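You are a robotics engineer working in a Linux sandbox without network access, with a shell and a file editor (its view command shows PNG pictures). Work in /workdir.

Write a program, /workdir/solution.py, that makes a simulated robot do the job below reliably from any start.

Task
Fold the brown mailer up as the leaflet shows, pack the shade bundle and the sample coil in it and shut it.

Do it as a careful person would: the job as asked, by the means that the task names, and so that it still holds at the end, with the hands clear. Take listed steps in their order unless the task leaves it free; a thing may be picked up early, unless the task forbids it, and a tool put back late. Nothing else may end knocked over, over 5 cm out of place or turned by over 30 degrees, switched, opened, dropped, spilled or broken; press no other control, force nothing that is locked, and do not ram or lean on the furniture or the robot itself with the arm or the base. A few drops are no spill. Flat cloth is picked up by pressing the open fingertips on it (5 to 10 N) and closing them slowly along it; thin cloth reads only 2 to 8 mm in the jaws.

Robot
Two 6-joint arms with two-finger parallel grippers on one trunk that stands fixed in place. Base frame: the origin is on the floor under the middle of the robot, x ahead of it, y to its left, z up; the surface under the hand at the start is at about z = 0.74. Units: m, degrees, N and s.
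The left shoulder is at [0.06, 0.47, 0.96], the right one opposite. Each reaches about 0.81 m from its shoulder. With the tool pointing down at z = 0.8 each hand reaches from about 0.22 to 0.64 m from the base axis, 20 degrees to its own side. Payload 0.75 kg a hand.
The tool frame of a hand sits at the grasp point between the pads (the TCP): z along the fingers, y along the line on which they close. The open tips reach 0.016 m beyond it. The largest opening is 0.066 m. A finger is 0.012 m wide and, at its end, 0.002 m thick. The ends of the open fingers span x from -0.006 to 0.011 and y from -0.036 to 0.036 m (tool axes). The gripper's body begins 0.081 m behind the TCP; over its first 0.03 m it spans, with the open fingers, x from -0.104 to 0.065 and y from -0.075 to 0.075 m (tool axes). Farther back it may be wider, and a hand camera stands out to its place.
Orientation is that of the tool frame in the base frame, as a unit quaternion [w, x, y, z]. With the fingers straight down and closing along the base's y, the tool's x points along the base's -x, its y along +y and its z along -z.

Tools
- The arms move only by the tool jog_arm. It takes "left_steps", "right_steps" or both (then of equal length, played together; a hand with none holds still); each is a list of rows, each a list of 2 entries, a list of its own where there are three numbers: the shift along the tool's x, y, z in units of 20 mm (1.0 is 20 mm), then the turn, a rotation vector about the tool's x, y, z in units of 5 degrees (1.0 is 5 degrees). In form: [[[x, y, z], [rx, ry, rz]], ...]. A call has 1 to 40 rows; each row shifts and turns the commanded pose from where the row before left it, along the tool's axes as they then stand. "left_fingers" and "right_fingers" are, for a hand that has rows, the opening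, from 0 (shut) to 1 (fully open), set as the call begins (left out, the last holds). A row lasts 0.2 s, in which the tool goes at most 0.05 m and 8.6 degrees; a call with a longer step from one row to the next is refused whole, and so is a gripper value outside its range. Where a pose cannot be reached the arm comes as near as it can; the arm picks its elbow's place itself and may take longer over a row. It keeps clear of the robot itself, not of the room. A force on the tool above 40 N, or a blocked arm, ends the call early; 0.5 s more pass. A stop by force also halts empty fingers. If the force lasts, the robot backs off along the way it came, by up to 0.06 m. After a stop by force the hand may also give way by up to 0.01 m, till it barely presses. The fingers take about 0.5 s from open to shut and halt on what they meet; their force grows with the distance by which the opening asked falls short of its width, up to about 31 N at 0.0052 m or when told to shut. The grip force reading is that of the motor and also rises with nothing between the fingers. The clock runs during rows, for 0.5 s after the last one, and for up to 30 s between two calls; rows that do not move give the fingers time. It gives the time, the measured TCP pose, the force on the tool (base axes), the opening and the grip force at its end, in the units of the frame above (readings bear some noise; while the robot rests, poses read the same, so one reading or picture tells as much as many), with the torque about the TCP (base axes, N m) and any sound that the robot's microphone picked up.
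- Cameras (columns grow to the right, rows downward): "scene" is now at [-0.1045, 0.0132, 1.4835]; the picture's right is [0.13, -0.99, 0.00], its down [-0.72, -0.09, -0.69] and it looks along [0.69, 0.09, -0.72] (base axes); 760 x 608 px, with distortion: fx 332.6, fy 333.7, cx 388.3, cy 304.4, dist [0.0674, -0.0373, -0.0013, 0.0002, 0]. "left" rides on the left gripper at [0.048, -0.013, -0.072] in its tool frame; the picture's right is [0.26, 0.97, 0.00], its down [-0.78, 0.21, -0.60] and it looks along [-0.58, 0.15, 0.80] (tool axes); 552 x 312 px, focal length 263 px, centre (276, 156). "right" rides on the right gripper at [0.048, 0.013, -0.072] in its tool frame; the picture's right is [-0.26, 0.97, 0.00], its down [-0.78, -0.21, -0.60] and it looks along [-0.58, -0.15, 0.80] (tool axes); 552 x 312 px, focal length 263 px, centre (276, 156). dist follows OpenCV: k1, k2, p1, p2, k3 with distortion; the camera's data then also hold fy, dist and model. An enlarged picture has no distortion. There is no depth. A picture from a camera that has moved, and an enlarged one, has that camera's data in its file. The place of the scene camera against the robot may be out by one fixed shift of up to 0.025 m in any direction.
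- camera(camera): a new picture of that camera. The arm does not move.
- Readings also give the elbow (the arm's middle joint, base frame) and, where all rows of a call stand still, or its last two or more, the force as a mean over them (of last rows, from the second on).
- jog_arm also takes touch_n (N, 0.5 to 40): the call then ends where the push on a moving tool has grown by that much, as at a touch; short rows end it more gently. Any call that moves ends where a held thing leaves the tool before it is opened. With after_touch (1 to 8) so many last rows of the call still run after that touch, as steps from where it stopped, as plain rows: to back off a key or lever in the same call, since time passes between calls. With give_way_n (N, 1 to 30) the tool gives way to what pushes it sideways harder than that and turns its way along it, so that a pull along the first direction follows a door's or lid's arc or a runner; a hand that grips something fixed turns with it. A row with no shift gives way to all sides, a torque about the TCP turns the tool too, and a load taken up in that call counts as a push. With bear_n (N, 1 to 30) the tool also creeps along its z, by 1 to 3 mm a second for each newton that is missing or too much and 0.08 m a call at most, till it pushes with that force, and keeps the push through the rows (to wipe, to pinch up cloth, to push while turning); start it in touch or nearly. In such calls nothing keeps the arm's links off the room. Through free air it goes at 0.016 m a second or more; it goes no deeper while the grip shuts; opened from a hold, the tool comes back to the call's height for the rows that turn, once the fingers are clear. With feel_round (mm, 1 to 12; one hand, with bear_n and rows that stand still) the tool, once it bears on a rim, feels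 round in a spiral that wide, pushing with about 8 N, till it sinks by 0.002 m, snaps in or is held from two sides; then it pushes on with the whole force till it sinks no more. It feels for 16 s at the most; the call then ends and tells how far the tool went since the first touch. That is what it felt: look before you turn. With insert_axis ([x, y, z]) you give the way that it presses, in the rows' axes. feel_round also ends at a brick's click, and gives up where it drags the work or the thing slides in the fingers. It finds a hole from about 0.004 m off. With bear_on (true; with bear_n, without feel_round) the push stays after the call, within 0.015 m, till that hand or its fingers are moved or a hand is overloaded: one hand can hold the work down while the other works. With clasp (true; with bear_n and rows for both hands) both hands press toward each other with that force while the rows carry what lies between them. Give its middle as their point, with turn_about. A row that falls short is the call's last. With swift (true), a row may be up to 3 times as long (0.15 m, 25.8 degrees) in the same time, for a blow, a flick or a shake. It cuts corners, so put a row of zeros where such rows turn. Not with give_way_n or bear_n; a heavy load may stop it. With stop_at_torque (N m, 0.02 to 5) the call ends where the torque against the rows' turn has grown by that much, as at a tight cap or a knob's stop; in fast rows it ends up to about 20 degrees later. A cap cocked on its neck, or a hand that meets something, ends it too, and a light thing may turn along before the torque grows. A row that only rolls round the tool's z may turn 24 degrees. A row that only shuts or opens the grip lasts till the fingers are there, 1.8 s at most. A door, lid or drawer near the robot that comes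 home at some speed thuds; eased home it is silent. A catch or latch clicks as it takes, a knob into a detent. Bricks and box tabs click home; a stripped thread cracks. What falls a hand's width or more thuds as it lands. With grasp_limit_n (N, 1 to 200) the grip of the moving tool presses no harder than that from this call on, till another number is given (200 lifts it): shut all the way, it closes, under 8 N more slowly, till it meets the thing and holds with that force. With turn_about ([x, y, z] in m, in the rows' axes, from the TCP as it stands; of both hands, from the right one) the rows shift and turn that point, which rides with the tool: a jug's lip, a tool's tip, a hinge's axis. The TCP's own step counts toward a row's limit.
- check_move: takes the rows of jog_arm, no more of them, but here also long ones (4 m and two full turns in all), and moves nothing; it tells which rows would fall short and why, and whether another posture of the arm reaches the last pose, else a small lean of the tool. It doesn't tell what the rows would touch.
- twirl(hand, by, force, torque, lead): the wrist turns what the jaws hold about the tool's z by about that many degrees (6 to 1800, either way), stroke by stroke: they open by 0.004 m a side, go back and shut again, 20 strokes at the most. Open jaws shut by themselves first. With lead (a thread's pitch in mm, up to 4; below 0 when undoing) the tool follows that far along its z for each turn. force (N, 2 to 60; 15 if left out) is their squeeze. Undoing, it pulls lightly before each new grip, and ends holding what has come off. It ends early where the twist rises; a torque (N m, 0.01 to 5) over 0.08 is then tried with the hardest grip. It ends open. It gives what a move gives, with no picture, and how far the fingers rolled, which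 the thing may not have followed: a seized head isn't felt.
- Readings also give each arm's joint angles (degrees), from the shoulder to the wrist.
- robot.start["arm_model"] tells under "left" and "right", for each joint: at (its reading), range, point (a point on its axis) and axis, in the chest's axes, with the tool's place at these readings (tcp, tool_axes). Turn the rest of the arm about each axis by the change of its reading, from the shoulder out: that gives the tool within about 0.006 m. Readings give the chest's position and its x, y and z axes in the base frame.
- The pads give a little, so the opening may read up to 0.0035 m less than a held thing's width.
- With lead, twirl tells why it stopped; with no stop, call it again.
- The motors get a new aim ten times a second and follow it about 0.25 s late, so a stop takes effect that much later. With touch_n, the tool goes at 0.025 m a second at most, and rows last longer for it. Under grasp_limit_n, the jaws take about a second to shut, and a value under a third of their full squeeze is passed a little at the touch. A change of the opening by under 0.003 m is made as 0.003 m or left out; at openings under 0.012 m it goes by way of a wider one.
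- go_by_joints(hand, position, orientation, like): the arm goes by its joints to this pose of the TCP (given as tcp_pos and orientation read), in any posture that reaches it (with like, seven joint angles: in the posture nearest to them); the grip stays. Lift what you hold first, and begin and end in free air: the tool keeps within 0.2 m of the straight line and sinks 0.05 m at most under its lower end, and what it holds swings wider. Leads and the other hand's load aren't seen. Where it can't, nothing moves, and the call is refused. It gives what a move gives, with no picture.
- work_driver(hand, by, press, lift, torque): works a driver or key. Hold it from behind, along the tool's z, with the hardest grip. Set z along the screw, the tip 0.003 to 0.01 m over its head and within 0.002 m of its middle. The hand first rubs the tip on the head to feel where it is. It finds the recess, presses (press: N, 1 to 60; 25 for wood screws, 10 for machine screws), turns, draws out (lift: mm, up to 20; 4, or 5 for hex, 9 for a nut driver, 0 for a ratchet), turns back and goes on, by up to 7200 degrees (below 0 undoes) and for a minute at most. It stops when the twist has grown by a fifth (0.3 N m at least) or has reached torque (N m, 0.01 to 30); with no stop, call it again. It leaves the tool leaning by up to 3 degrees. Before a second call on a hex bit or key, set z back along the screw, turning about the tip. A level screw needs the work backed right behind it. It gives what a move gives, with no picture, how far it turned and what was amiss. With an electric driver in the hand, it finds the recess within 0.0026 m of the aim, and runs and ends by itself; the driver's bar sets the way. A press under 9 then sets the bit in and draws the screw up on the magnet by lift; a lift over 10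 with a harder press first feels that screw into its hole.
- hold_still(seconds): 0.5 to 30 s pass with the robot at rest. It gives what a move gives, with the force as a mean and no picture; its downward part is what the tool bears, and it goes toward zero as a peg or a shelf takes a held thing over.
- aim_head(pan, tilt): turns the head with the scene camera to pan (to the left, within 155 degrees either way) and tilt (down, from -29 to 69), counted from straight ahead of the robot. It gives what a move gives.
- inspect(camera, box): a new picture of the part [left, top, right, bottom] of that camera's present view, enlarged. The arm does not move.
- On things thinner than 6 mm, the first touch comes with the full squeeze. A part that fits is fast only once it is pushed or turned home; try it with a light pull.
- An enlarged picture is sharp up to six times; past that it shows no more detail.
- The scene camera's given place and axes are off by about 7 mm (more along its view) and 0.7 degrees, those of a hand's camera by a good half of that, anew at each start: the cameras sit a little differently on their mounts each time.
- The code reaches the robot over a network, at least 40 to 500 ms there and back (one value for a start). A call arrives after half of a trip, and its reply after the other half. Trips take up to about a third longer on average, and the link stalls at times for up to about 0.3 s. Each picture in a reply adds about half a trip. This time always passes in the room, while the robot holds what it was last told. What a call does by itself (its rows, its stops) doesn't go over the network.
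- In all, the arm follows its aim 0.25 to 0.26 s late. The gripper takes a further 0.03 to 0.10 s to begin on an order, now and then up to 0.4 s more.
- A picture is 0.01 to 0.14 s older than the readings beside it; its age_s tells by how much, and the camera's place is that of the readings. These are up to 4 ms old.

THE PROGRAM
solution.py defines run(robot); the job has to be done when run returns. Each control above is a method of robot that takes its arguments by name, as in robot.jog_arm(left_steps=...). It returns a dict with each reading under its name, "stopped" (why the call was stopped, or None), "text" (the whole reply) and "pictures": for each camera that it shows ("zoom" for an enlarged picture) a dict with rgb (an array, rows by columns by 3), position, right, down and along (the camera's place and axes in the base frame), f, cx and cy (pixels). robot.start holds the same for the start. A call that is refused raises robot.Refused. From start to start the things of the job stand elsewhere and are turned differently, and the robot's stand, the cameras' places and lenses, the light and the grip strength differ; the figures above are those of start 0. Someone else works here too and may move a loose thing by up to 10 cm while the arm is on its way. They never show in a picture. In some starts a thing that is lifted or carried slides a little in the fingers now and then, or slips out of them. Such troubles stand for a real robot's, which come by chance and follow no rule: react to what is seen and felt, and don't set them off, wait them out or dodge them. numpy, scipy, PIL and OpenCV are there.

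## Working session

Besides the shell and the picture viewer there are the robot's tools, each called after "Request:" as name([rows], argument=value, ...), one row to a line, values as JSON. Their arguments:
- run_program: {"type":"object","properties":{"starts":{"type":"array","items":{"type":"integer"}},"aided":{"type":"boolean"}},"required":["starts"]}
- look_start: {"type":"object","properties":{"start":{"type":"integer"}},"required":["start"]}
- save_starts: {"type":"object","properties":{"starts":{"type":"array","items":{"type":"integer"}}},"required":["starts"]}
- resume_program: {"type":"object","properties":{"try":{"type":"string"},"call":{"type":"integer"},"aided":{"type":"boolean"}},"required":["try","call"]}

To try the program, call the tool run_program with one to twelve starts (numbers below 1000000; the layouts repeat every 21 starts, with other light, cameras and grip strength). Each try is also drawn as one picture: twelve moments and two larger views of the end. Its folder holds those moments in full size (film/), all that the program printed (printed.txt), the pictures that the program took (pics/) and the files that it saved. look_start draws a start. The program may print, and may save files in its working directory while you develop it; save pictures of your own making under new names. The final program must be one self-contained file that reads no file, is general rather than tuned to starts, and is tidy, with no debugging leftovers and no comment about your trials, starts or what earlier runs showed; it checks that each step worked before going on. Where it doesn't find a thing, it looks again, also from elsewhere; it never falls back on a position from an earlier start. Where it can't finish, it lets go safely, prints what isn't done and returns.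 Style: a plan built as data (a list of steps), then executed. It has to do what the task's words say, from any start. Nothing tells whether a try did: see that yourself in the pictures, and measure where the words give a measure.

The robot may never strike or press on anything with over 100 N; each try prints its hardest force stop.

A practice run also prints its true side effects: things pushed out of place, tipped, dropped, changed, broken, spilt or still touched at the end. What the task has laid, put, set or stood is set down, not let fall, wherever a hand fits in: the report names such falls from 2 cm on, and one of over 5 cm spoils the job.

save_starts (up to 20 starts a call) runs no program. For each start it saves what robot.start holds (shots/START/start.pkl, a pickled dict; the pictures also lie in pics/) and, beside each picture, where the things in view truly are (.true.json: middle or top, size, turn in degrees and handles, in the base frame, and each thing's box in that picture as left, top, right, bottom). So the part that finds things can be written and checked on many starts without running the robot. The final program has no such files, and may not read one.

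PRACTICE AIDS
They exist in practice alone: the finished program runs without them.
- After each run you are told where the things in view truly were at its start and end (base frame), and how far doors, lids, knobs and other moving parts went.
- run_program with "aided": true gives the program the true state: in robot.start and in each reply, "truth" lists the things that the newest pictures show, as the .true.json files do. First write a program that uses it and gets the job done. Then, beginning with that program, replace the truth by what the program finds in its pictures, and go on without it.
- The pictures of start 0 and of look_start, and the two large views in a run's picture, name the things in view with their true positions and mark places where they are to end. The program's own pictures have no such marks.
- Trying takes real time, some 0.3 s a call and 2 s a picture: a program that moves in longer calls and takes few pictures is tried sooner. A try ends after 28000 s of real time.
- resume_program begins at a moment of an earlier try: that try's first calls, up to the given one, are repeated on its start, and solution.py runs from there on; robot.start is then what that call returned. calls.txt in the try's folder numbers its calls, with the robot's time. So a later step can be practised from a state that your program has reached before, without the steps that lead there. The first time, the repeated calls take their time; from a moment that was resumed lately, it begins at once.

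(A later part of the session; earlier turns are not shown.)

```bash
cd /workdir; cat runs/099_start102/log.txt | tail -60; cat dev/x.py; ls dev
```

```text
== 388 shut the lid
~[389] r [ 41 -51 38] e[ 1 -1 0] F[ 1 0 -2] M(361,-3,-90.3) F=89 B=89 Lid=-45 T=62 Lfe=89 Lbe=89 Lo=90 Lt=88 Li=91 Lw=101 Rfe=89 Rbe=89 Ro=90 Rt=88 Ri=91 Rw=100
~[390] r [ 68 -52 132] e[ 1 -3 1] F[ 0 0 -3] M(361,-3,-90.3) F=89 B=89 Lid=-45 T=62 Lfe=89 Lbe=89 Lo=90 Lt=88 Li=91 Lw=101 Rfe=89 Rbe=89 Ro=90 Rt=88 Ri=91 Rw=100
~[391] r [330 -30 232] e[2 0 2] F[-2 4 1] M(361,-3,-90.3) F=89 B=89 Lid=-45 T=62 Lfe=89 Lbe=89 Lo=90 Lt=88 Li=91 Lw=101 Rfe=89 Rbe=89 Ro=90 Rt=88 Ri=91 Rw=100
[392] look 0.84 e(-0.7 0.1 0.2)  M(361,-3,-90.3) F=89 B=89 Lid=-45 T=62 Lfe=89 Lbe=89 Lo=90 Lt=88 Li=91 Lw=101 Rfe=89 Rbe=89 Ro=90 Rt=88 Ri=91 Rw=100 bundle coil
~[393] r [ 89 15 162] e[ 2 -3 0] F[ 3 -4 1] M(361,-3,-90.3) F=89 B=89 Lid=-45 T=62 Lfe=89 Lbe=89 Lo=90 Lt=88 Li=91 Lw=101 Rfe=89 Rbe=89 Ro=90 Rt=88 Ri=91 Rw=100
~[394] r [89 16 62] e[ 1 -3 0] F[ 0 1 12] M(361,-3,-90.3) F=89 B=89 Lid=-45 T=62 Lfe=89 Lbe=89 Lo=90 Lt=88 Li=91 Lw=101 Rfe=89 Rbe=89 Ro=90 Rt=88 Ri=91 Rw=100
~[395] l [-32 139 189] e[-1 1 -3] F[-6 -7 0] r [89 16 62] e[ 1 -3 0] F[ 0 0 12] M(361,-3,-90.3) F=89 B=89 Lid=-45 T=62 Lfe=89 Lbe=89 Lo=90 Lt=88 Li=91 Lw=101 Rfe=89 Rbe=89 Ro=90 Rt=88 Ri=91 Rw=100
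~[396] l [ -2 126 109] e[-1 2 -3] F[ 9 9 -2] r [89 16 62] e[ 1 -3 0] F[ 0 0 12] M(361,-3,-90.3) F=89 B=89 Lid=-45 T=62 Lfe=89 Lbe=89 Lo=90 Lt=88 Li=91 Lw=101 Rfe=89 Rbe=89 Ro=90 Rt=88 Ri=91 Rw=100
~[397] l [ -3 93 134] e[-2 3 -3] F[8 9 0] r [89 16 62] e[ 1 -3 0] F[ 1 1 13] M(361,-3,-90.3) F=89 B=90 Lid=-26 T=62 Lfe=89 Lbe=89 Lo=90 Lt=88 Li=91 Lw=101 Rfe=89 Rbe=90 Ro=90 Rt=88 Ri=91 Rw=100
~[398] l [ -4 59 144] e[-3 6 -3] F[ 6 7 -1] r [89 16 62] e[ 1 -3 0] F[ 1 1 11] M(361,-3,-90.3) F=89 B=91 Lid=-7 T=62 Lfe=89 Lbe=89 Lo=90 Lt=88 Li=91 Lw=100 Rfe=89 Rbe=90 Ro=90 Rt=88 Ri=91 Rw=100
~[399] l [ -2 23 140] e[-1 1 -3] F[7 7 0] r [89 16 62] e[ 1 -3 0] F[ 1 1 12] M(360,-3,-90.3) F=89 B=91 Lid=18 T=62 Lfe=89 Lbe=89 Lo=90 Lt=88 Li=91 Lw=100 Rfe=89 Rbe=90 Ro=90 Rt=88 Ri=91 Rw=100
~[400] l [ -1 -13 116] e[ 0 1 -1] F[-2 1 4] r [89 16 62] e[ 1 -3 0] F[ 0 1 14] M(360,-3,-90.3) F=89 B=91 Lid=49 T=62 Lfe=89 Lbe=89 Lo=90 Lt=88 Li=91 Lw=100 Rfe=89 Rbe=90 Ro=90 Rt=88 Ri=91 Rw=100
~[401] l [ 0 -4 104] e[ 1 0 -1] F[-5 -3 3] r [89 16 62] e[ 1 -3 0] F[ 1 0 13] M(360,-3,-90.3) F=89 B=91 Lid=52 T=62 Lfe=89 Lbe=89 Lo=90 Lt=88 Li=91 Lw=100 Rfe=89 Rbe=90 Ro=90 Rt=88 Ri=91 Rw=100
~[402] l [ 0 2 101] e[ 1 -1 -1] F[-4 -5 3] r [89 16 62] e[ 1 -3 0] F[ 0 0 12] M(360,-3,-90.3) F=89 B=91 Lid=50 T=67 Lfe=89 Lbe=89 Lo=90 Lt=88 Li=91 Lw=100 Rfe=89 Rbe=90 Ro=90 Rt=88 Ri=91 Rw=100
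~[403] l [ 0 3 99] e[ 0 -1 -3] F[6 4 0] r [89 16 62] e[ 1 -3 0] F[ 1 1 12] M(360,-3,-90.3) F=89 B=91 Lid=52 T=82 Lfe=89 Lbe=89 Lo=90 Lt=88 Li=91 Lw=100 Rfe=89 Rbe=90 Ro=90 Rt=88 Ri=91 Rw=100
~[404] l [ 0 2 99] e[ 0 -2 -2] F[6 2 0] r [90 16 62] e[ 1 -3 0] F[ 0 1 13] M(360,-2,-90.3) F=89 B=91 Lid=54 T=95 Lfe=89 Lbe=89 Lo=90 Lt=88 Li=91 Lw=100 Rfe=89 Rbe=90 Ro=90 Rt=88 Ri=91 Rw=100
~[405] l [-1 1 99] e[ 0 -3 -3] F[5 1 1] r [89 16 62] e[ 1 -3 0] F[ 0 1 13] M(360,-3,-90.3) F=89 B=91 Lid=55 T=106 Lfe=89 Lbe=89 Lo=90 Lt=88 Li=91 Lw=100 Rfe=89 Rbe=90 Ro=90 Rt=88 Ri=91 Rw=100
Could not shut the lid: test abort
~[406] l [ 1 1 101] e[ 1 -3 -1] F[ 0 0 -1] r [89 16 62] e[ 1 -3 0] F[ 0 1 12] M(360,-3,-90.3) F=89 B=91 Lid=49 T=98 Lfe=89 Lbe=89 Lo=90 Lt=88 Li=91 Lw=100 Rfe=89 Rbe=90 Ro=90 Rt=88 Ri=91 Rw=100
~[407] l [-12 -7 165] e[ 0 0 -3] F[ 1 1 -3] r [90 16 62] e[ 1 -3 0] F[ 1 0 13] M(360,-2,-90.3) F=89 B=91 Lid=20 T=68 Lfe=89 Lbe=89 Lo=90 Lt=88 Li=91 Lw=100 Rfe=89 Rbe=90 Ro=90 Rt=88 Ri=91 Rw=99
~[409] r [83 15 68] e[-1 -1 6] F[-1 -2 -1] M(361,-7,-89.3) F=89 B=91 Lid=16 T=68 Lfe=89 Lbe=89 Lo=90 Lt=88 Li=91 Lw=100 Rfe=89 Rbe=89 Ro=90 Rt=92 Ri=88 Rw=110
~[410] r [120 14 126] e[ 2 -1 -1] F[-3 3 -2] M(362,-7,-89.3) F=89 B=91 Lid=16 T=68 Lfe=89 Lbe=89 Lo=90 Lt=88 Li=91 Lw=100 Rfe=89 Rbe=89 Ro=90 Rt=92 Ri=88 Rw=100
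~[412] l [-337 -29 231] e[0 1 1] F[3 4 0] r [324 -33 229] e[ 1 1 -1] F[-1 3 -1] M(362,-7,-89.7) F=89 B=91 Lid=16 T=68 Lfe=89 Lbe=90 Lo=90 Lt=88 Li=91 Lw=100 Rfe=89 Rbe=89 Ro=90 Rt=92 Ri=88 Rw=100
~[414] l [-485 -25 231] e[2 1 1] F[0 4 1] r [472 -38 231] e[0 0 1] F[0 5 1] M(362,-7,-89.3) F=89 B=91 Lid=16 T=68 Lfe=89 Lbe=90 Lo=90 Lt=88 Li=91 Lw=100 Rfe=89 Rbe=89 Ro=90 Rt=92 Ri=88 Rw=100
[415] look 0.73 e(-0.8 0.6 179.8) Lid~0 T~59 M(362,-7,-89.3) F=89 B=91 Lid=16 T=68 Lfe=89 Lbe=90 Lo=90 Lt=88 Li=91 Lw=100 Rfe=89 Rbe=89 Ro=90 Rt=92 Ri=88 Rw=100 bundle coil
== 415 shut the lid
Could not shut the lid: the right arm cannot reach its place
~[418] l [-341 -29 230] e[-4 1 0] F[-2 -3 -1] r [322 -34 230] e[-1 0 0] F[ 2 -4 -1] M(362,-7,-89.7) F=89 B=91 Lid=16 T=68 Lfe=89 Lbe=90 Lo=90 Lt=88 Li=91 Lw=100 Rfe=89 Rbe=89 Ro=90 Rt=92 Ri=88 Rw=100
[419] look 0.72 e(-0.4 0.3 -179.7) Lid~0 T~59 M(362,-7,-89.7) F=89 B=91 Lid=16 T=68 Lfe=89 Lbe=90 Lo=90 Lt=88 Li=91 Lw=100 Rfe=89 Rbe=89 Ro=90 Rt=92 Ri=88 Rw=100 bundle coil
== 419 shut the lid
Could not shut the lid: the right arm cannot reach its place
[422] look 0.70 e(-0.3 0.3 -179.7) Lid~-0 T~59 M(362,-7,-89.7) F=89 B=91 Lid=16 T=68 Lfe=89 Lbe=90 Lo=90 Lt=88 Li=91 Lw=100 Rfe=89 Rbe=89 Ro=90 Rt=92 Ri=88 Rw=100 bundle coil
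== 422 shut the lid
Could not shut the lid: the right arm cannot reach its place
[425] look 0.72 e(-0.4 0.3 -179.7) Lid~-0 T~59 M(362,-7,-89.7) F=89 B=91 Lid=16 T=68 Lfe=89 Lbe=90 Lo=90 Lt=88 Li=91 Lw=100 Rfe=89 Rbe=89 Ro=90 Rt=92 Ri=88 Rw=100 bundle coil
[428] look 0.71 e(-0.3 0.3 -179.7) Lid~-0 T~59 M(362,-7,-89.7) F=89 B=91 Lid=16 T=68 Lfe=89 Lbe=90 Lo=90 Lt=88 Li=91 Lw=100 Rfe=89 Rbe=89 Ro=90 Rt=92 Ri=88 Rw=100 bundle coil
Not done: shut the lid.
_mv=Rig.move
ABORT=[9,14,16]
def move(self,ways,step=.02,grip=None,pause=0):
    _mv(self,ways,step,grip,pause)
    if getattr(self.job,'goal','')=='shut the lid' and step==.011 and ABORT and self.true['lid']>-99:
        t=self.true
        cond=[t['lid']>45 and t['tuck']>100,t['lid']>65 and t['tuck']>105,t['lid']>78][3-len(ABORT)]
        if cond: ABORT.pop(0); raise Trouble('test abort')
Rig.move=move
arm.py
base.py
cal.pkl
col.py
col2.py
col3.py
crop.py
data.py
dbg.py
dbg2.py
e1.py
e2.py
e3.py
e4.py
e5.py
e6.py
e7.py
e8.py
fake.py
final.sh
fing.pkl
fitb.py
fitc.py
fitk.py
fk_close.sh
fuzz.py
hand.py
k1.py
lib.py
lids.py
mk.py
model.py
mont.py
ov.py
reach.py
rect.py
rect2.py
rolls.py
see.py
src_091
stats.py
sum.py
t1.py
t2.py
t3.py
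t4.py
t5.py
t6.py
t7.py
t8.py
t9.py
vh.py
vl.py
vlib.py
vo.py
vt.py
x.py
```

```bash
cd /workdir; cat src/f_steps.py
```

```text
# ---------------------------------------------------------------- steps

# Fingertip place, lean, tilt and camera side of the left hand for its pictures of the blank; the right hand mirrors them.
VIEWPOINTS = [((.36, .05, .88), (0, 1), 0, (-1, 0, 0)), ((.36, .02, .81), (0, 1), 10, (0, -1, 0)),
              ((.37, .04, .81), (0, 1), 10, (1, 0, 0)), ((.33, .04, .81), (0, 1), 10, (0, 1, 0)),
              ((.37, .04, .80), (0, 1), 42, (0, -1, 0)), ((.33, .12, .81), (1, 1), 30, (-1, 0, 0))]


def sight_blank(job):
    view = job.zoom((.38, 0, TABLE), .8)
    blank = anywhere(Mailer(.42, 0, 0), view.misfit)
    return blank if fit_scene_camera(blank, view)[1] > SURE else None


def find_blank(job):
    job.park()
    job.rig.anchor(job.left, job.right)
    for pan, tilt in ((0, 55), (15, 50), (-15, 50)):
        job.rig.call('aim_head', pan=pan, tilt=tilt)
        job.scene = job.rig.call('camera', camera='scene')['pictures']['scene']
        job.mailer = sight_blank(job)
        if job.mailer:
            return


def calibrate(job):
    """Uses the flat blank as a target to find the errors of both arms and of all three cameras."""
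    shots, before = [], job.mailer
    for arm in (job.left, job.right):
        mirror = np.array([1, arm.sign, 1])
        for place, lean, tilt, face in VIEWPOINTS:
            job.rig.swing({arm: (place * mirror, tool(lean * mirror[:2], tilt, face * mirror))}, {arm: 1})
            job.rig.grip({arm: 1})
            shots.append(job.shoot(arm))
        job.park(arm)
    job.mailer = sight_blank(job)
    if not (job.mailer and lies_at(job.mailer, before, .007, 2.5)):
        raise Trouble('the blank has moved')
    blank, mounts, hands_met = fit_hands(shots, before)
    error, scene_met = fit_scene_camera(blank, job.zoom(before.at(0, 60), .62))
    if min(hands_met, scene_met) < .8:
        raise Trouble('the pictures do not agree')
    job.mailer, job.seen, job.mounts, job.scene_error = blank, blank, mounts, error
    for arm in (job.left, job.right):
        arm.planned = arm.planned + mounts[arm.side][0] - arm.bias
        arm.bias = mounts[arm.side][0]


def between(a, b, share, pivot=(0, 45), lead=2):
    """The mailer a share of the way from place a to place b, turning about a point of its own."""
    yaw = a['yaw'] + share * wrap(b['yaw'] - a['yaw'])
    place = a.at(*pivot) + min(1, lead * share) * (b.at(*pivot) - a.at(*pivot)) - turn(UP * np.radians(yaw)) @ [*pivot, 0] / 1e3
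    return a.changed({'x': place[0], 'y': place[1], 'yaw': yaw})


def crosswise(mailer):
    """The nearer of the two places where the blank lies with its lid toward one arm and its front toward the other."""
    side = 1 if abs(wrap(mailer['yaw'])) <= 90 else -1
    return Mailer(WORK_X, -.045 * side, 90 - 90 * side)


def slide_blank(job):
    """Presses both shut hands on the flat blank and slides it as far toward the goal as they reach."""
    spots = np.array([(x, y, 0) for x in range(-195, 196, 15) for y in range(-85, 240, 15)
                      if abs(y) < 30 or abs(x) < 62 or abs(x) < 76 and y < 190], float)
    path = [between(job.mailer, crosswise(job.mailer), share) for share in np.linspace(0, 1, 13)]
    places = np.array([m.at(0, 0) + spots @ m.axes.T / 1e3 for m in path])
    fine = [(places[..., 0] > .27) & (np.linalg.norm(places[..., :2] - [.06, .47 * s], axis=2) < .57)
            & (places[..., 1] * s > -.05) for s in (1, -1)]
    apart = places[:, :, None] - places[:, None]
    pairs = fine[0][:, :, None] & fine[1][:, None] & (apart[..., 1] > .12) & (np.linalg.norm(apart, axis=3) > .16)
    reach = np.cumprod(pairs, 0).sum(0)
    if reach.max() < 2:
        raise Trouble('the blank is out of reach')
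    offcentre = np.linalg.norm(spots - [0, 45, 0], axis=1) ** 2
    stance = np.minimum(np.linalg.norm(apart[0], axis=2), .24) - (offcentre[:, None] + offcentre) / 1e6
    best = np.unravel_index(np.argmax(reach + 20 * stance * (reach > 1)), reach.shape)
    ways, above = {}, {}
    for arm, spot in zip((job.left, job.right), best):
        R, track = tool((0, arm.sign), 15, (0, -arm.sign, 0)), places[:reach[best], spot] + UP * .004
        drag = [(p, R, 4 * unit(p - before + 1e-6) - 10 * UP) for before, p in zip(track, track[1:])]
        arm.point, above[arm] = TIP, (track[0] + UP * .06, R)
        ways[arm] = [(track[0] + UP * .01, R), (track[0], R, -10 * UP), *drag, (track[-1] + UP * .005, R), (track[-1] + UP * .08, R)]
    job.rig.swing(above, {job.left: 0, job.right: 0})
    job.rig.move(ways, step=.012)
    job.mailer = path[reach[best] - 1]


def press(job, arm, spot, R, force, aside=0):
    """Sets shut fingertips on a spot of the mailer, coming down aside of it, and leaves them pressing there."""
    arm.point = TIP
    job.rig.swing({arm: (spot + aside + UP * .1, R)}, {arm: 0})
    job.rig.move({arm: [(spot + aside + UP * .01, R), (spot + UP * .006, R), (spot, R), (spot, R, force)]}, step=.015)


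def withdraw(job, arm):
    """Takes the force off and draws the hand back along its fingers, then upward."""
    p, R = arm.aim
    job.rig.move({arm: [(p, R), (p - R[:, 2] * .03, R), (p - R[:, 2] * .05 + UP * max(.02, TABLE + .09 - p[2]), R)]})


def pry(job, arm, crease, length, face, top, force):
    """Presses a finger pad against a flat panel's edge and lifts it by friction until its crease takes a set."""
    R, out = tool(crease.out, 5, face), crease.out
    arm.finger(R, out, .055)
    job.rig.swing({arm: (crease.at(0, length + 12, 40), R)}, {arm: .055 / .066})
    for down in (8, 10, 12, 10):
        job.rig.move({arm: [(crease.at(0, length + 10, 10), R), (crease.at(0, length + 6), R), (crease.at(0, length + 6), R, -down * UP)]
                      + [(crease.at(0, length), R, -z * UP - x * out) for z, x in ((down, 14), (down + 7, 7), (down, 14), (4, force))]}, .008)
        contact = np.linalg.norm(arm.tip - crease.point)
        for angles in ((1, 3, 5, 8, 12, 16, 20), range(25, top + 1, 5)):
            job.rig.move({arm: [(crease.at(t, length), crease.turned(np.clip(t - 4, 0, 17)) @ R, crease.way(t, -force, min(t, 4)))
                                for t in angles]}, .004)
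            held = np.linalg.norm(arm.tip - crease.point) > contact - .004
            if not held:
                break
        job.rig.move({arm: [arm.aim, (crease.at(angles[-1], length + 28), R)]})
        if held:
            return
    raise Trouble('the edge slips off the finger')


def bend(job, arm, crease, R, radius, start, goal):
    """Pushes a wall over past upright, slowly where its ears resist, and holds it there so that the crease sets."""
    def pushed(angle, force):
        return crease.at(angle, radius, -3), R, crease.way(angle, 0, force)
    job.rig.move({arm: [pushed(t, np.interp(t, (40, 141), (2, 11))) for t in np.linspace(start, 141, 5)]}, .01, pause=2)
    force = 11
    for _ in range(14):
        if crease.angle(arm.tip) > goal:
            break
        force += 2 * (np.linalg.norm(arm.force) < 21)
        job.rig.move({arm: [pushed(crease.angle(arm.tip) + 6, force)]}, .01)
        job.rig.call('hold_still', seconds=8)
    job.rig.call('hold_still', seconds=20)
    job.rig.move({arm: [(crease.at(t, 47, -3), R) for t in (125, 100, 66)]})


def raise_front(job):
    m = job.mailer
    holder, worker = job.toward(m.way(0, 1))
    near = -25 * holder.sign
    press(job, holder, m.at(near, 25, 3), tool(m.way(0, 1), 42, m.way(0, -1)), m.way(0, -5, -22))
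    if m['front'] < 20:
        pry(job, worker, Crease(m.at(near, -51.5), m.way(0, -1)), 57.2, m.way(near, 0), 50, 15)
    crease = Crease(m.at(near, -51.5, 1.4), m.way(0, -1))
    R = tool(m.way(.35 * holder.sign, -1), 36, m.way(near, 0))
    worker.point = TIP
    job.rig.swing({worker: (crease.at(0, 90, 45), R)}, {worker: 0})
    job.rig.move({worker: [(crease.at(0, 70, 7), R), (crease.at(9, 54), R)]}, .012)
    bend(job, worker, crease, R, 47, 40, 139)
    job.rig.move({worker: [(crease.at(66, 110), R)]})
    withdraw(job, holder)
    job.expect({'front': 84})


def lift_back(job):
    """Tips the blank up by its front wall, takes the tuck flap's edge as it rises, and swings lid and back wall up by it."""
    m = job.mailer
    worker, holder = job.toward(m.way(0, 1))
    crease, hinge, face = Crease(m.at(0, 51.5, 1.4), m.way(0, 1)), Crease(m.at(0, -51.5), m.way(0, -1)), m.way(-worker.sign, 0)

    def pinch(angle, slope, radius):
        return crease.at(angle, radius) + crease.way(slope, .0415, 0), tool(crease.out, 90 - slope, face)
    R = tool(crease.out, 42, face)
    worker.finger(R, crease.out, .04)
    pinch_front(job, holder, 0, 0)
    upright = holder.aim
    job.rig.swing({worker: (m.at(0, 310, 50), R)}, {worker: .04 / .066})
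    job.rig.move({worker: [(m.at(0, 300, 25), R), (m.at(0, 275, 7), R)]})
    job.rig.move({holder: [(hinge.at(t, 38) + UP * .005, hinge.turned(t - 90) @ upright[1]) for t in (78, 65, 52, 41)]}, pause=2)
    job.rig.move({worker: [(m.at(0, 250, 8), R)]}, .01)
    job.rig.move({holder: [upright]})
    let_go(job, holder)
    press(job, holder, m.at(0, -17, 3), tool(-crease.out, 22, crease.out), m.way(0, 9, -23), m.way(0, .025))
    worker.finger(R, crease.out, .024)
    job.rig.move({worker: [(m.at(0, 248, 20), R), pinch(8, 48, 158.5)]}, .01, grip={worker: .024 / .066})
    worker.point = TIP
    job.rig.move({worker: [pinch(8, 48, 158.5)]}, .005, grip={worker: 0}, pause=3)
    job.rig.move({worker: [pinch(a, np.interp(a, (45, 100), (50, 77)), np.interp(a, (0, 30), (158.5, 152))) for a in range(20, 101, 10)]
                  + [pinch(a, np.interp(a, (50, 100), (58, 77)), 153) for a in (85, 68, 50)]}, .015)
    job.rig.move({worker: [pinch(50, 58, 153), (m.at(0, 205, 190), worker.aim[1])]}, grip={worker: .5})
    withdraw(job, holder)
    job.expect({'front': 70, 'back': 42})


def raise_back(job):
    m = job.mailer
    worker, holder = job.toward(m.way(0, 1))
    crease = Crease(m.at(0, 51.5, 1.4), m.way(0, 1))
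    press(job, holder, m.at(0, -17, 3), tool(-crease.out, 22, crease.out), m.way(0, 5, -22), m.way(0, .025))
    R = tool(crease.out, 44, -crease.out)
    job.rig.swing({worker: (m.at(0, 250, 170), R)}, {worker: 0})
    job.rig.move({worker: [(m.at(0, 240, 12), R), (m.at(0, 135, 12), R)]})
    bend(job, worker, crease, R, 52, 65, 154)
    job.rig.move({worker: [(m.at(0, 135, 15), R), (m.at(0, 245, 15), R), (m.at(0, 255, 150), R)]})
    withdraw(job, holder)
    job.expect({'back': 89, 'lid': -38, 'left back ear': -36, 'right back ear': -36})


def pinch_front(job, arm, x, lean):
    """Takes the front wall between the fingers from above, x mm from its middle, and holds it upright."""
    m = job.mailer
    side = m.way(-arm.sign, 0)
    R, arm.point = tool(side, lean, -side), TIP
    spot = m.at(x, -51.5 - 36 * cos(m['front']), 2 + 36 * sin(m['front']))
    job.rig.swing({arm: (spot - R[:, 2] * .035 + UP * .06, R)}, {arm: .7})
    job.rig.move({arm: [(spot - R[:, 2] * .035, R), (spot, R)]}, .015)
    job.rig.grip({arm: 0})
    job.rig.move({arm: [(m.at(x, -51.5, 38), R)]})


def let_go(job, arm):
    job.rig.move({arm: [arm.aim]}, grip={arm: .5}, pause=2)
    withdraw(job, arm)


def carry_box(job, arm, goal):
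    m, (p, R) = job.mailer, arm.aim
    path = [between(m, goal, share, (0, 0), 1) for share in np.linspace(0, 1, 7)]
    way = [(k.at(*m.local(p)) + UP * .004, k.axes @ m.axes.T @ R) for k in path]
    job.rig.move({arm: way + [(way[-1][0] - UP * .004, way[-1][1])]}, .015)
    job.mailer = path[-1].changed({'front': max(m['front'], 84)})


def face_robot(job):
    arm = job.toward(job.mailer.way(0, -1))[0]
    pinch_front(job, arm, 28 * arm.sign, 0)
    carry_box(job, arm, FACING)
    let_go(job, arm)


def hands_off(job):
    if job.holder:
        arm, job.holder = job.holder, None
        let_go(job, arm)
        job.park(arm)
        job.look()


def hold_box(job, arm):
    """Has the arm hold the mailer down by its front wall, if it does not do so yet."""
    if job.holder is not arm:
        hands_off(job)
        pinch_front(job, arm, -42 * arm.sign, 33)
        if not lies_at(job.mailer, FACING, .005, 2):
            carry_box(job, arm, FACING)
        bear_down(job, arm)
        job.holder = arm
        job.expect({'front': 89})
        job.look()


def bear_down(job, arm):
    p, R = arm.aim
    job.rig.move({arm: [(p, R, -14 * UP), (p + job.mailer.way(0, -.002), R, job.mailer.way(0, -2, -14))]})


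def fold_ear(job, arm, wall):
    """Sweeps an ear inward past square. The finger comes back close to the crease, where it clears the other ear."""
    hold_box(job, job.other(arm))
    m, s, ear = job.mailer, -arm.sign, f'{arm.side} {wall} ear'
    y, slope = (-1, 86) if wall == 'front' else (1, 89)
    crease, side = Crease(m.at(90 * s, 51.5 * y, 1.4), m.way(0, y)), m.way(s, 0)

    def at(angle, radius, force=0):
        lean = side * cos(angle / 10) - m.way(0, max(y, -.5)) * sin(angle / 10)
        R = tool(lean, np.interp(angle, (-40, 30), (50, 44)), m.way(0, np.clip(angle / 200, 0, .6) * (y > 0)) - lean)
        p = crease.at(slope, np.interp(angle, (-40, 0, 60), (28, 22, 15)), radius * sin(angle)) + side * radius * cos(angle) / 1e3
        return p, R, force * (crease.way(slope, 0, cos(angle)) - side * sin(angle))
    arm.point = TIP
    p, R, _ = at(m[ear] - 35, 43)
    job.rig.swing({arm: (p + side * .06 + UP * .06, R)}, {arm: 0})
    job.rig.move({arm: [(p + side * .05, R), (p, R)]})
    job.rig.move({arm: [at(t, 37, np.clip(t / 60, 0, 2.5)) for t in np.linspace(m[ear], 152, 7)]}, .01, pause=15)
    p, R, _ = at(65, 27)
    job.rig.move({arm: [at(125, 29), at(95, 27), (p, R), (p + side * .06 + UP * .02, R)]})
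    job.expect({ear: 90})


def right_back(job):
    """Nudges the back wall upright from behind, on a side whose wall still lies flat."""
    arm = job.right if job.mailer['right outer'] < 20 else job.left
    hold_box(job, job.other(arm))
    m, s = job.mailer, -arm.sign
    R, arm.point = tool(m.way(s, 0), 48, m.way(-s, 0)), TIP
    job.rig.swing({arm: (m.at(200 * s, 70, 70), R)}, {arm: 0})
    job.rig.move({arm: [(m.at(160 * s, 76, 22), R), (m.at(81 * s, 73, 21), R), (m.at(81 * s, 60, 21), R),
                        (m.at(81 * s, 57, 21), R, m.way(-3 * s, -6))]}, .015, pause=20)
    job.rig.move({arm: [(m.at(83 * s, 64, 21), R), (m.at(160 * s, 66, 22), R), (m.at(190 * s, 50, 70), R)]})
    job.done.add('nudged')
    job.expect({'back': max(m['back'], 87)})


def lift_side(job, arm):
    """Tips the mailer up by its front wall so that the other hand's fingertips get under the flat side wall."""
    m, s, holder = job.mailer, -arm.sign, job.other(arm)
    R, arm.point, grasp, before = tool(m.way(s, 0), 42, m.way(0, -1)), TIP, holder.aim, holder.tip
    job.rig.swing({arm: (m.at(238 * s, -12, 70), R)}, {arm: 0})
    job.rig.move({arm: [(m.at(238 * s, -12, 7), R)], holder: [(grasp[0] + UP * .036, grasp[1])]})
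    job.rig.move({arm: [(m.at(210 * s, -12, 7), R)]}, .01)
    job.rig.move({arm: [(m.at(204 * s, -6, 16), R)], holder: [grasp]})
    bear_down(job, holder)
    job.mailer = m.plus('xy', holder.tip - before)


def roll_side(job, arm):
    """Raises the side wall, rolls it over the ears with one finger on either side, and wipes its tab into the slot."""
    hold_box(job, job.other(arm))
    job.done.discard('nudged')
    s, job.rig.heard = -arm.sign, ''
    outer, rolled = job.mailer[arm.side + ' outer'], job.mailer[arm.side + ' top'] + job.mailer[arm.side + ' inner']
    flat = job.mailer.on(arm.side + ' inner', 215 * s, 0)[2] < TABLE + .025 and rolled < 50
    if flat:
        lift_side(job, arm)
    m = job.mailer
    crease, face = Crease(m.at(93.3 * s, -3, 1.4), m.way(s, 0)), m.way(0, -1)

    def spot(outer, rolled, along):
        return crease.at(outer, 59) + crease.way(outer + rolled / 2, .0068, 0) + crease.way(outer + rolled, along, -3) / 1e3

    def hand(lean):
        return turn(np.cross(UP, face) * np.radians(10 - max(lean, 0) / 4.2)) @ tool(crease.out, lean, face)
    stages = [(60, 38, 24, 42), (72, 44, 48, 42), (84, 52, 64, 40), (90, 66, 64, 35), (90, 84, 64, 28), (90, 103, 58, 18),
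              (90, 122, 48, 8), (90, 140, 39, 0)]
    if outer + rolled > 235:
        stages = []
        arm.finger(hand(-4), crease.out, .039)
        job.rig.swing({arm: (m.at(100 * s, -3, 85), hand(-4))}, {arm: .6})
    elif outer + rolled > 130:
        stages = stages[4:]
        arm.finger(hand(38), crease.out, .064)
        job.rig.swing({arm: (crease.at(outer, 85, -25) + UP * .05, hand(38))}, {arm: .97})
        job.rig.move({arm: [(crease.at(outer, 70, -22), hand(38)), (crease.at(outer, 48, -5), hand(38)), (crease.at(80, 46, -2), hand(33))]})
    else:
        if not flat:
            arm.point, under = TIP, spot(outer, rolled, 57) - crease.way(73, .015, 0)
            job.rig.swing({arm: (under + crease.out * .04 + UP * .04, hand(42))}, {arm: 0})
            job.rig.move({arm: [(under + crease.out * .03, hand(42)), (under, hand(42))]})
        job.rig.move({arm: [(spot(a, b, 57) - crease.way(73, .015, 0), hand(42), crease.way(a + b, 0, 1.5))
                            for a, b in ((20, 20), (35, 28), (45, 32)) if a + b > min(outer + rolled, 70)]}, .012)
    for outer, rolled, gap, lean in stages:
        arm.finger(hand(lean), -crease.out, gap / 1e3)
        p = spot(outer, rolled, np.interp(rolled, (66, 103), (35, 40)))
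        job.rig.move({arm: [(p, hand(lean), crease.way(outer + rolled, 0, 2.5))]}, .012, grip={arm: gap / 66})
    for gap, z in ((35, 19), (31, 10), (20, 10), (9, 12)):
        arm.finger(hand(-4), crease.out, gap / 1e3)
        job.rig.move({arm: [(m.at(95.5 * s, -3, z), hand(-4))]}, .012, grip={arm: gap / 66 if gap > 10 else 0}, pause=2)
    job.rig.grip({arm: 0}, 11)
    height = arm.tip[2]
    for force in range(12, 41, 4):
        job.rig.move({arm: [(*arm.aim, -force * UP)]}, pause=1)
        if 'click' in job.rig.heard or arm.tip[2] < height - .005 or np.linalg.norm(arm.force) > 26:
            break
    job.rig.move({arm: [(arm.aim[0] - UP * .003, arm.aim[1])]})
    job.rig.grip({arm: .17})
    let_go(job, arm)
    job.done.add(f'rolled {arm.side}')
    job.expect({f'{arm.side} {panel}': angle for panel, angle in
                (('outer', 90), ('top', 79), ('inner', 101), ('front ear', 90), ('back ear', 90))})


def seat_side(job, arm):
    """Presses the top of the rolled side wall until its tab clicks home in the slot."""
    hold_box(job, job.other(arm))
    m, s = job.mailer, -arm.sign
    R, arm.point = tool(m.way(s, 0), 3, m.way(-s, 0)), TIP
    job.rig.swing({arm: (m.at(87 * s, 0, 110), R)}, {arm: 0})
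    job.rig.move({arm: [(m.at(87 * s, 0, 68), R), (m.at(87 * s, 0, 62), R), (m.at(87 * s, 0, 62), R, -26 * UP)]}, pause=4)
    withdraw(job, arm)
    job.done.remove(f'rolled {arm.side}')
    if 'click' not in job.rig.heard:
        raise Trouble('the tab did not click')
    job.done.add(f'locked {arm.side}')
    job.expect({arm.side + ' top': 88, arm.side + ' inner': 91})


def grasp_axes(arm, spot, faces):
    """The most upright tool axes with which the arm reaches a spot, the camera side toward one of faces."""
    for tilt in range(0, 31, 3):
        options = []
        for face in faces:
            R = tool(arm.chain.points[0] - spot, tilt, face)
            q = arm.chain.posture(spot - R @ TIP - UP * .02, R)
            if q is not None:
                options.append((abs(q[5]), R))
        if options:
            return min(options, key=lambda option: option[0])[1]
    raise Trouble(f'the {arm.side} arm cannot reach its place')


def pick_up(job, name, seen):
    """Grasps the bundle or the coil, after a close look at it, and lifts it just off the table."""
    arm = job.toward(seen.spot)[0]
    for _ in range(4):
        aimed, way = seen, np.array([cos(seen.yaw), sin(seen.yaw), 0])
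        R, arm.point = grasp_axes(arm, seen.spot + UP * .007, (way, -way) if name == 'bundle' else ((0, -arm.sign, 0), (-1, 0, 0))), TIP
        job.rig.swing({arm: (seen.spot + UP * .107 + R[:, 0] * .03, R)}, {arm: 1})
        seen = locate(job.hand_picture(arm), name)
        if not seen or seen.whole and np.linalg.norm(seen.spot - aimed.spot) < .025:
            break
    if not (seen and seen.whole):
        raise Trouble(f'the {name} is not where it was seen')
    if name == 'bundle':
        R = turn(UP * np.radians(wrap(seen.yaw - aimed.yaw, 180))) @ R
    job.rig.move({arm: [(seen.spot + UP * .037, R), (seen.spot + UP * .007, R)]}, .015)
    job.rig.grip({arm: 0}, 14)
    job.rig.carrier = arm
    job.rig.move({arm: [(seen.spot + UP * .019, R)]})
    if abs(arm.gap + .002 - GOODS[name].width) > .005:
        raise Trouble(f'the {name} is not between the fingers')
    return arm


def set_down(job, arm, floor, R):
    job.rig.move({arm: [(floor + UP * .015, R)]})
    job.rig.move({arm: [(floor + UP * .007, R, -2 * UP)]}, .005)
    job.rig.carrier = None
    job.rig.grip({arm: min(1, (arm.gap + .006) / .066)})


def room_at(mailer, places):
    """How far each place is from where the blank and the hands will sweep."""
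    swept = np.vstack([rims(between(mailer, crosswise(mailer), share), UP * 2)[0][::3, :2] for share in np.linspace(0, 1, 13)])
    offset = np.abs(places - [WORK_X, 0])
    return np.min([np.linalg.norm(places[:, None] - swept, axis=2).min(1) - .01, np.linalg.norm(offset, axis=1) - .26,
                   np.max(offset - [.09, .39], 1)], 0)


def make_room(job, name):
    """Notes that a good lies out of the way, or else moves it to the nearest place that does."""
    seen = job.find(name)
    places = np.array([seen.spot[:2]] + [(x, np.copysign(y, seen.spot[1])) for x in np.arange(.48, .57, .01) for y in np.arange(.28, .41, .01)])
    room = room_at(job.mailer, places) - GOODS[name].length / 2 - .004
    if room[0] > min(0, room.max() - .015):
        job.done.add('room for ' + name)
        return
    floor = np.r_[places[np.argmax(np.minimum(room, .02) - .02 * np.linalg.norm(places - places[0], axis=1))], TABLE]
    arm = pick_up(job, name, seen)
    R = arm.aim[1]
    set_down(job, arm, floor, R)
    job.rig.move({arm: [(floor + UP * .067, R)]})


def pack(job, name):
    hands_off(job)
    arm, m = pick_up(job, name, job.find(name)), job.mailer
    R = tool(m.way(0, -1), 4, m.way(arm.sign, 0))
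    job.rig.swing({arm: (m.at(-260 * arm.sign, -20, 22), R)})
    job.rig.move({arm: [(m.at(-190 * arm.sign, -15, 24), R), (m.at(-180 * arm.sign, -15, 86), R), (m.at(0, -5, 86), R), (m.at(0, 1, 75), R)]})
    set_down(job, arm, m.at(0, 1) + UP * GOODS[name].floor, R)
    job.rig.move({arm: [(m.at(0, 0, 75), R), (m.at(0, -25, 130), R), (m.at(-200 * arm.sign, -40, 150), R)]})


def fold_tuck(job, arm):
    """Takes the tuck flap by its side edge and rolls it over."""
    hold_box(job, job.other(arm))
    s = -arm.sign

    def hold(lid, tuck, x=50):
        m = job.mailer.changed({'lid': lid, 'tuck': tuck})
        return m.on('tuck', x * s, 238), pointing(m.along('tuck', -s, -.1), m.along('tuck', 0, 1))
    lid, tuck, arm.point = job.mailer['lid'], job.mailer['tuck'], TIP
    job.rig.swing({arm: hold(lid, tuck, 150)}, {arm: .7})
    job.rig.move({arm: [hold(lid, tuck)]})
    job.rig.grip({arm: 0})
    job.rig.move({arm: [hold(lid + t / 20, t) for t in range(15, 121, 15)]}, pause=25)
    job.rig.move({arm: [hold(lid + t / 20, t) for t in (90, 62)]})
    job.rig.move({arm: [arm.aim, hold(lid + 3, 62, 150)]}, grip={arm: .3}, pause=1)
    job.expect({'tuck': 62})


def fold_wing(job, arm):
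    """Takes a wing by its corner and rolls it over."""
    hold_box(job, job.other(arm))
    s, wing, arm.point = -arm.sign, arm.side + ' wing', TIP

    def hold(angle, depth=0):
        m = job.mailer.changed({wing: angle})
        R = pointing(m.along(wing, -s, -.68), m.along(wing, 0, -1))
        return m.on(wing, 112 * s, 162) + R[:, 2] * depth, R
    start = job.mailer[wing]
    job.rig.swing({arm: hold(start, -.06)}, {arm: .7})
    job.rig.move({arm: [hold(start)]})
    job.rig.grip({arm: 0})
    job.rig.move({arm: [hold(t) for t in np.linspace(start, 113, 9)]}, pause=15)
    job.rig.move({arm: [hold(t) for t in (100, 80, 62)]})
    job.rig.move({arm: [hold(62), hold(62, -.05)]}, grip={arm: .3}, pause=1)
    job.expect({wing: 62})


def crease_wing(job, arm):
    """Squeezes a wing flat against the lid, so that it springs back no farther than upright."""
    hold_box(job, job.other(arm))
    m, s = job.mailer, -arm.sign
    R, arm.point = pointing(m.along('lid', -s, -.45), m.along('lid', 0, -1)), TIP

    def spot(x, z=3):
        return m.on('lid', x * s, 162 + .45 * (x - 45), z)
    job.rig.swing({arm: (spot(150), R)}, {arm: .85})
    job.rig.move({arm: [(spot(100, 4) - m.along('lid', 0, .015), R), (spot(70, 4), R, m.way(-1.5 * s, 0)), (spot(47), R, m.way(-s, 0))]}, .012)
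    job.rig.move({arm: [(spot(47), R)]}, grip={arm: 0}, pause=5)
    job.rig.call('hold_still', seconds=2.5)
    job.rig.grip({arm: .85})
    job.rig.move({arm: [(spot(70), R), (spot(150), R)]})
    job.expect({arm.side + ' wing': 95})


def shut_lid(job, arm):
    """Draws the lid down with one finger while the other turns the tuck flap in behind the front wall."""
    hands_off(job)
    m, s, holder = job.mailer, -arm.sign, job.other(arm)

    def hand(tilt):
        return turn(m.way(1, 0) * np.radians(tilt)) @ tool(m.way(s, 0), 15, m.way(s, 0))

    def on_lid(lid, depth, off=0):
        return m.changed({'lid': lid}).on('lid', 0, 210 - depth, -1.4 - off)

    def drawn(lid, off=0):
        if lid < 5:
            return on_lid(lid, 0) + m.way(0, 1 + off, lid / 10 - 13) / 1e3, hand(0)
        return on_lid(lid, 12, off), hand(np.clip(5 - lid / 4, -8, 0)), m.changed({'lid': lid}).along('lid', 0, 0, 2)

    def lead(way, gap=.066):
        job.rig.move({arm: way}, .011, grip={arm: gap / .066})
        if holder.tip[2] < TABLE + .056:
            raise Trouble('the holding hand slipped off the side wall')
        if np.linalg.norm(arm.tip - arm.aim[0]) > .016:
            raise Trouble('the lid is stuck')

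    def straddle(lid, tuck):
        far = on_lid(lid, 36)
        _, y, z = (far - m.changed({'lid': lid, 'tuck': tuck}).on('tuck', 0, 246, -1.4)) @ m.axes
        R, gap = hand(np.degrees(np.arctan2(z, y))), min(np.hypot(y, z), .066)
        arm.finger(R, m.way(0, 1), gap)
        lead([(far, R, m.way(0, (tuck - 70) / 40, -2.5))], gap)

    press(job, holder, m.at(-88.5 * s, 18, 62), tool(m.way(-s, 0), 42, m.way(0, -1)), m.way(1.5 * s, 0, -15))
    p, R = drawn(m['lid'], 14)[:2]
    arm.finger(R, m.way(0, 1), .066)
    job.rig.swing({arm: (p + UP * .08 + m.way(.03 * s, 0), tool(m.way(s, 0), 30, m.way(s, 0)))}, {arm: 1})
    lead([(p, R), drawn(m['lid'])])
    for angles in ((-35, -22), (-10, 0), (10, 20), (30, 40, 50)):
        if angles[-1] > m['lid']:
            lead([drawn(max(t, m['lid'])) for t in angles])
    lead([(on_lid(52, 28), hand(-8), -3 * UP)])
    for lid, tuck in ((50, 66), (50, 80), (50, 94), (50, 106), (52, 118), (60, 118), (68, 117)):
        straddle(lid, tuck)
    R = hand(0)
    lead([(on_lid(72, 36), hand(18), -5 * UP), (on_lid(76, 36), R, -6 * UP)], arm.opening * .066)
    arm.finger(R, m.way(0, 1), .06)
    lead([(on_lid(78, 30), R, -6 * UP)], .06)
    withdraw(job, holder)
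    job.rig.move({arm: [(on_lid(lid, 30), R, -force * UP) for lid, force in ((84, 8), (90, 12), (92, 20))]}, .005, pause=5)
    job.rig.call('hold_still', seconds=10)
    withdraw(job, arm)
    job.expect({'lid': 90, 'tuck': 90})


def lower_load(job):
    """Lowers what a hand still carries until it rests on something."""
    arm, job.rig.carrier = job.rig.carrier, None
    p, R = arm.aim
    while arm.gap > .012 and p[2] > TABLE + .011 and arm.tip[2] < p[2] + .004:
        p = p - UP * .004
        job.rig.move({arm: [(p, R)]})


def recover(job):
    """Opens the fingers and draws the hands clear of the mailer, the holding one last."""
    if job.rig.carrier:
        lower_load(job)
    for arm in sorted((job.left, job.right), key=lambda arm: arm is job.holder):
        if arm.aim[0][2] < TABLE + .22:
            job.rig.move({arm: [arm.aim]}, grip={arm: np.clip(arm.gap / .066 + .25, 0, 1)}, pause=2)
            withdraw(job, arm)
        job.rig.anchor(arm)
    job.holder = None
    review(job)


def review(job):
    job.park()
    if job.mounts:
        job.look()
```

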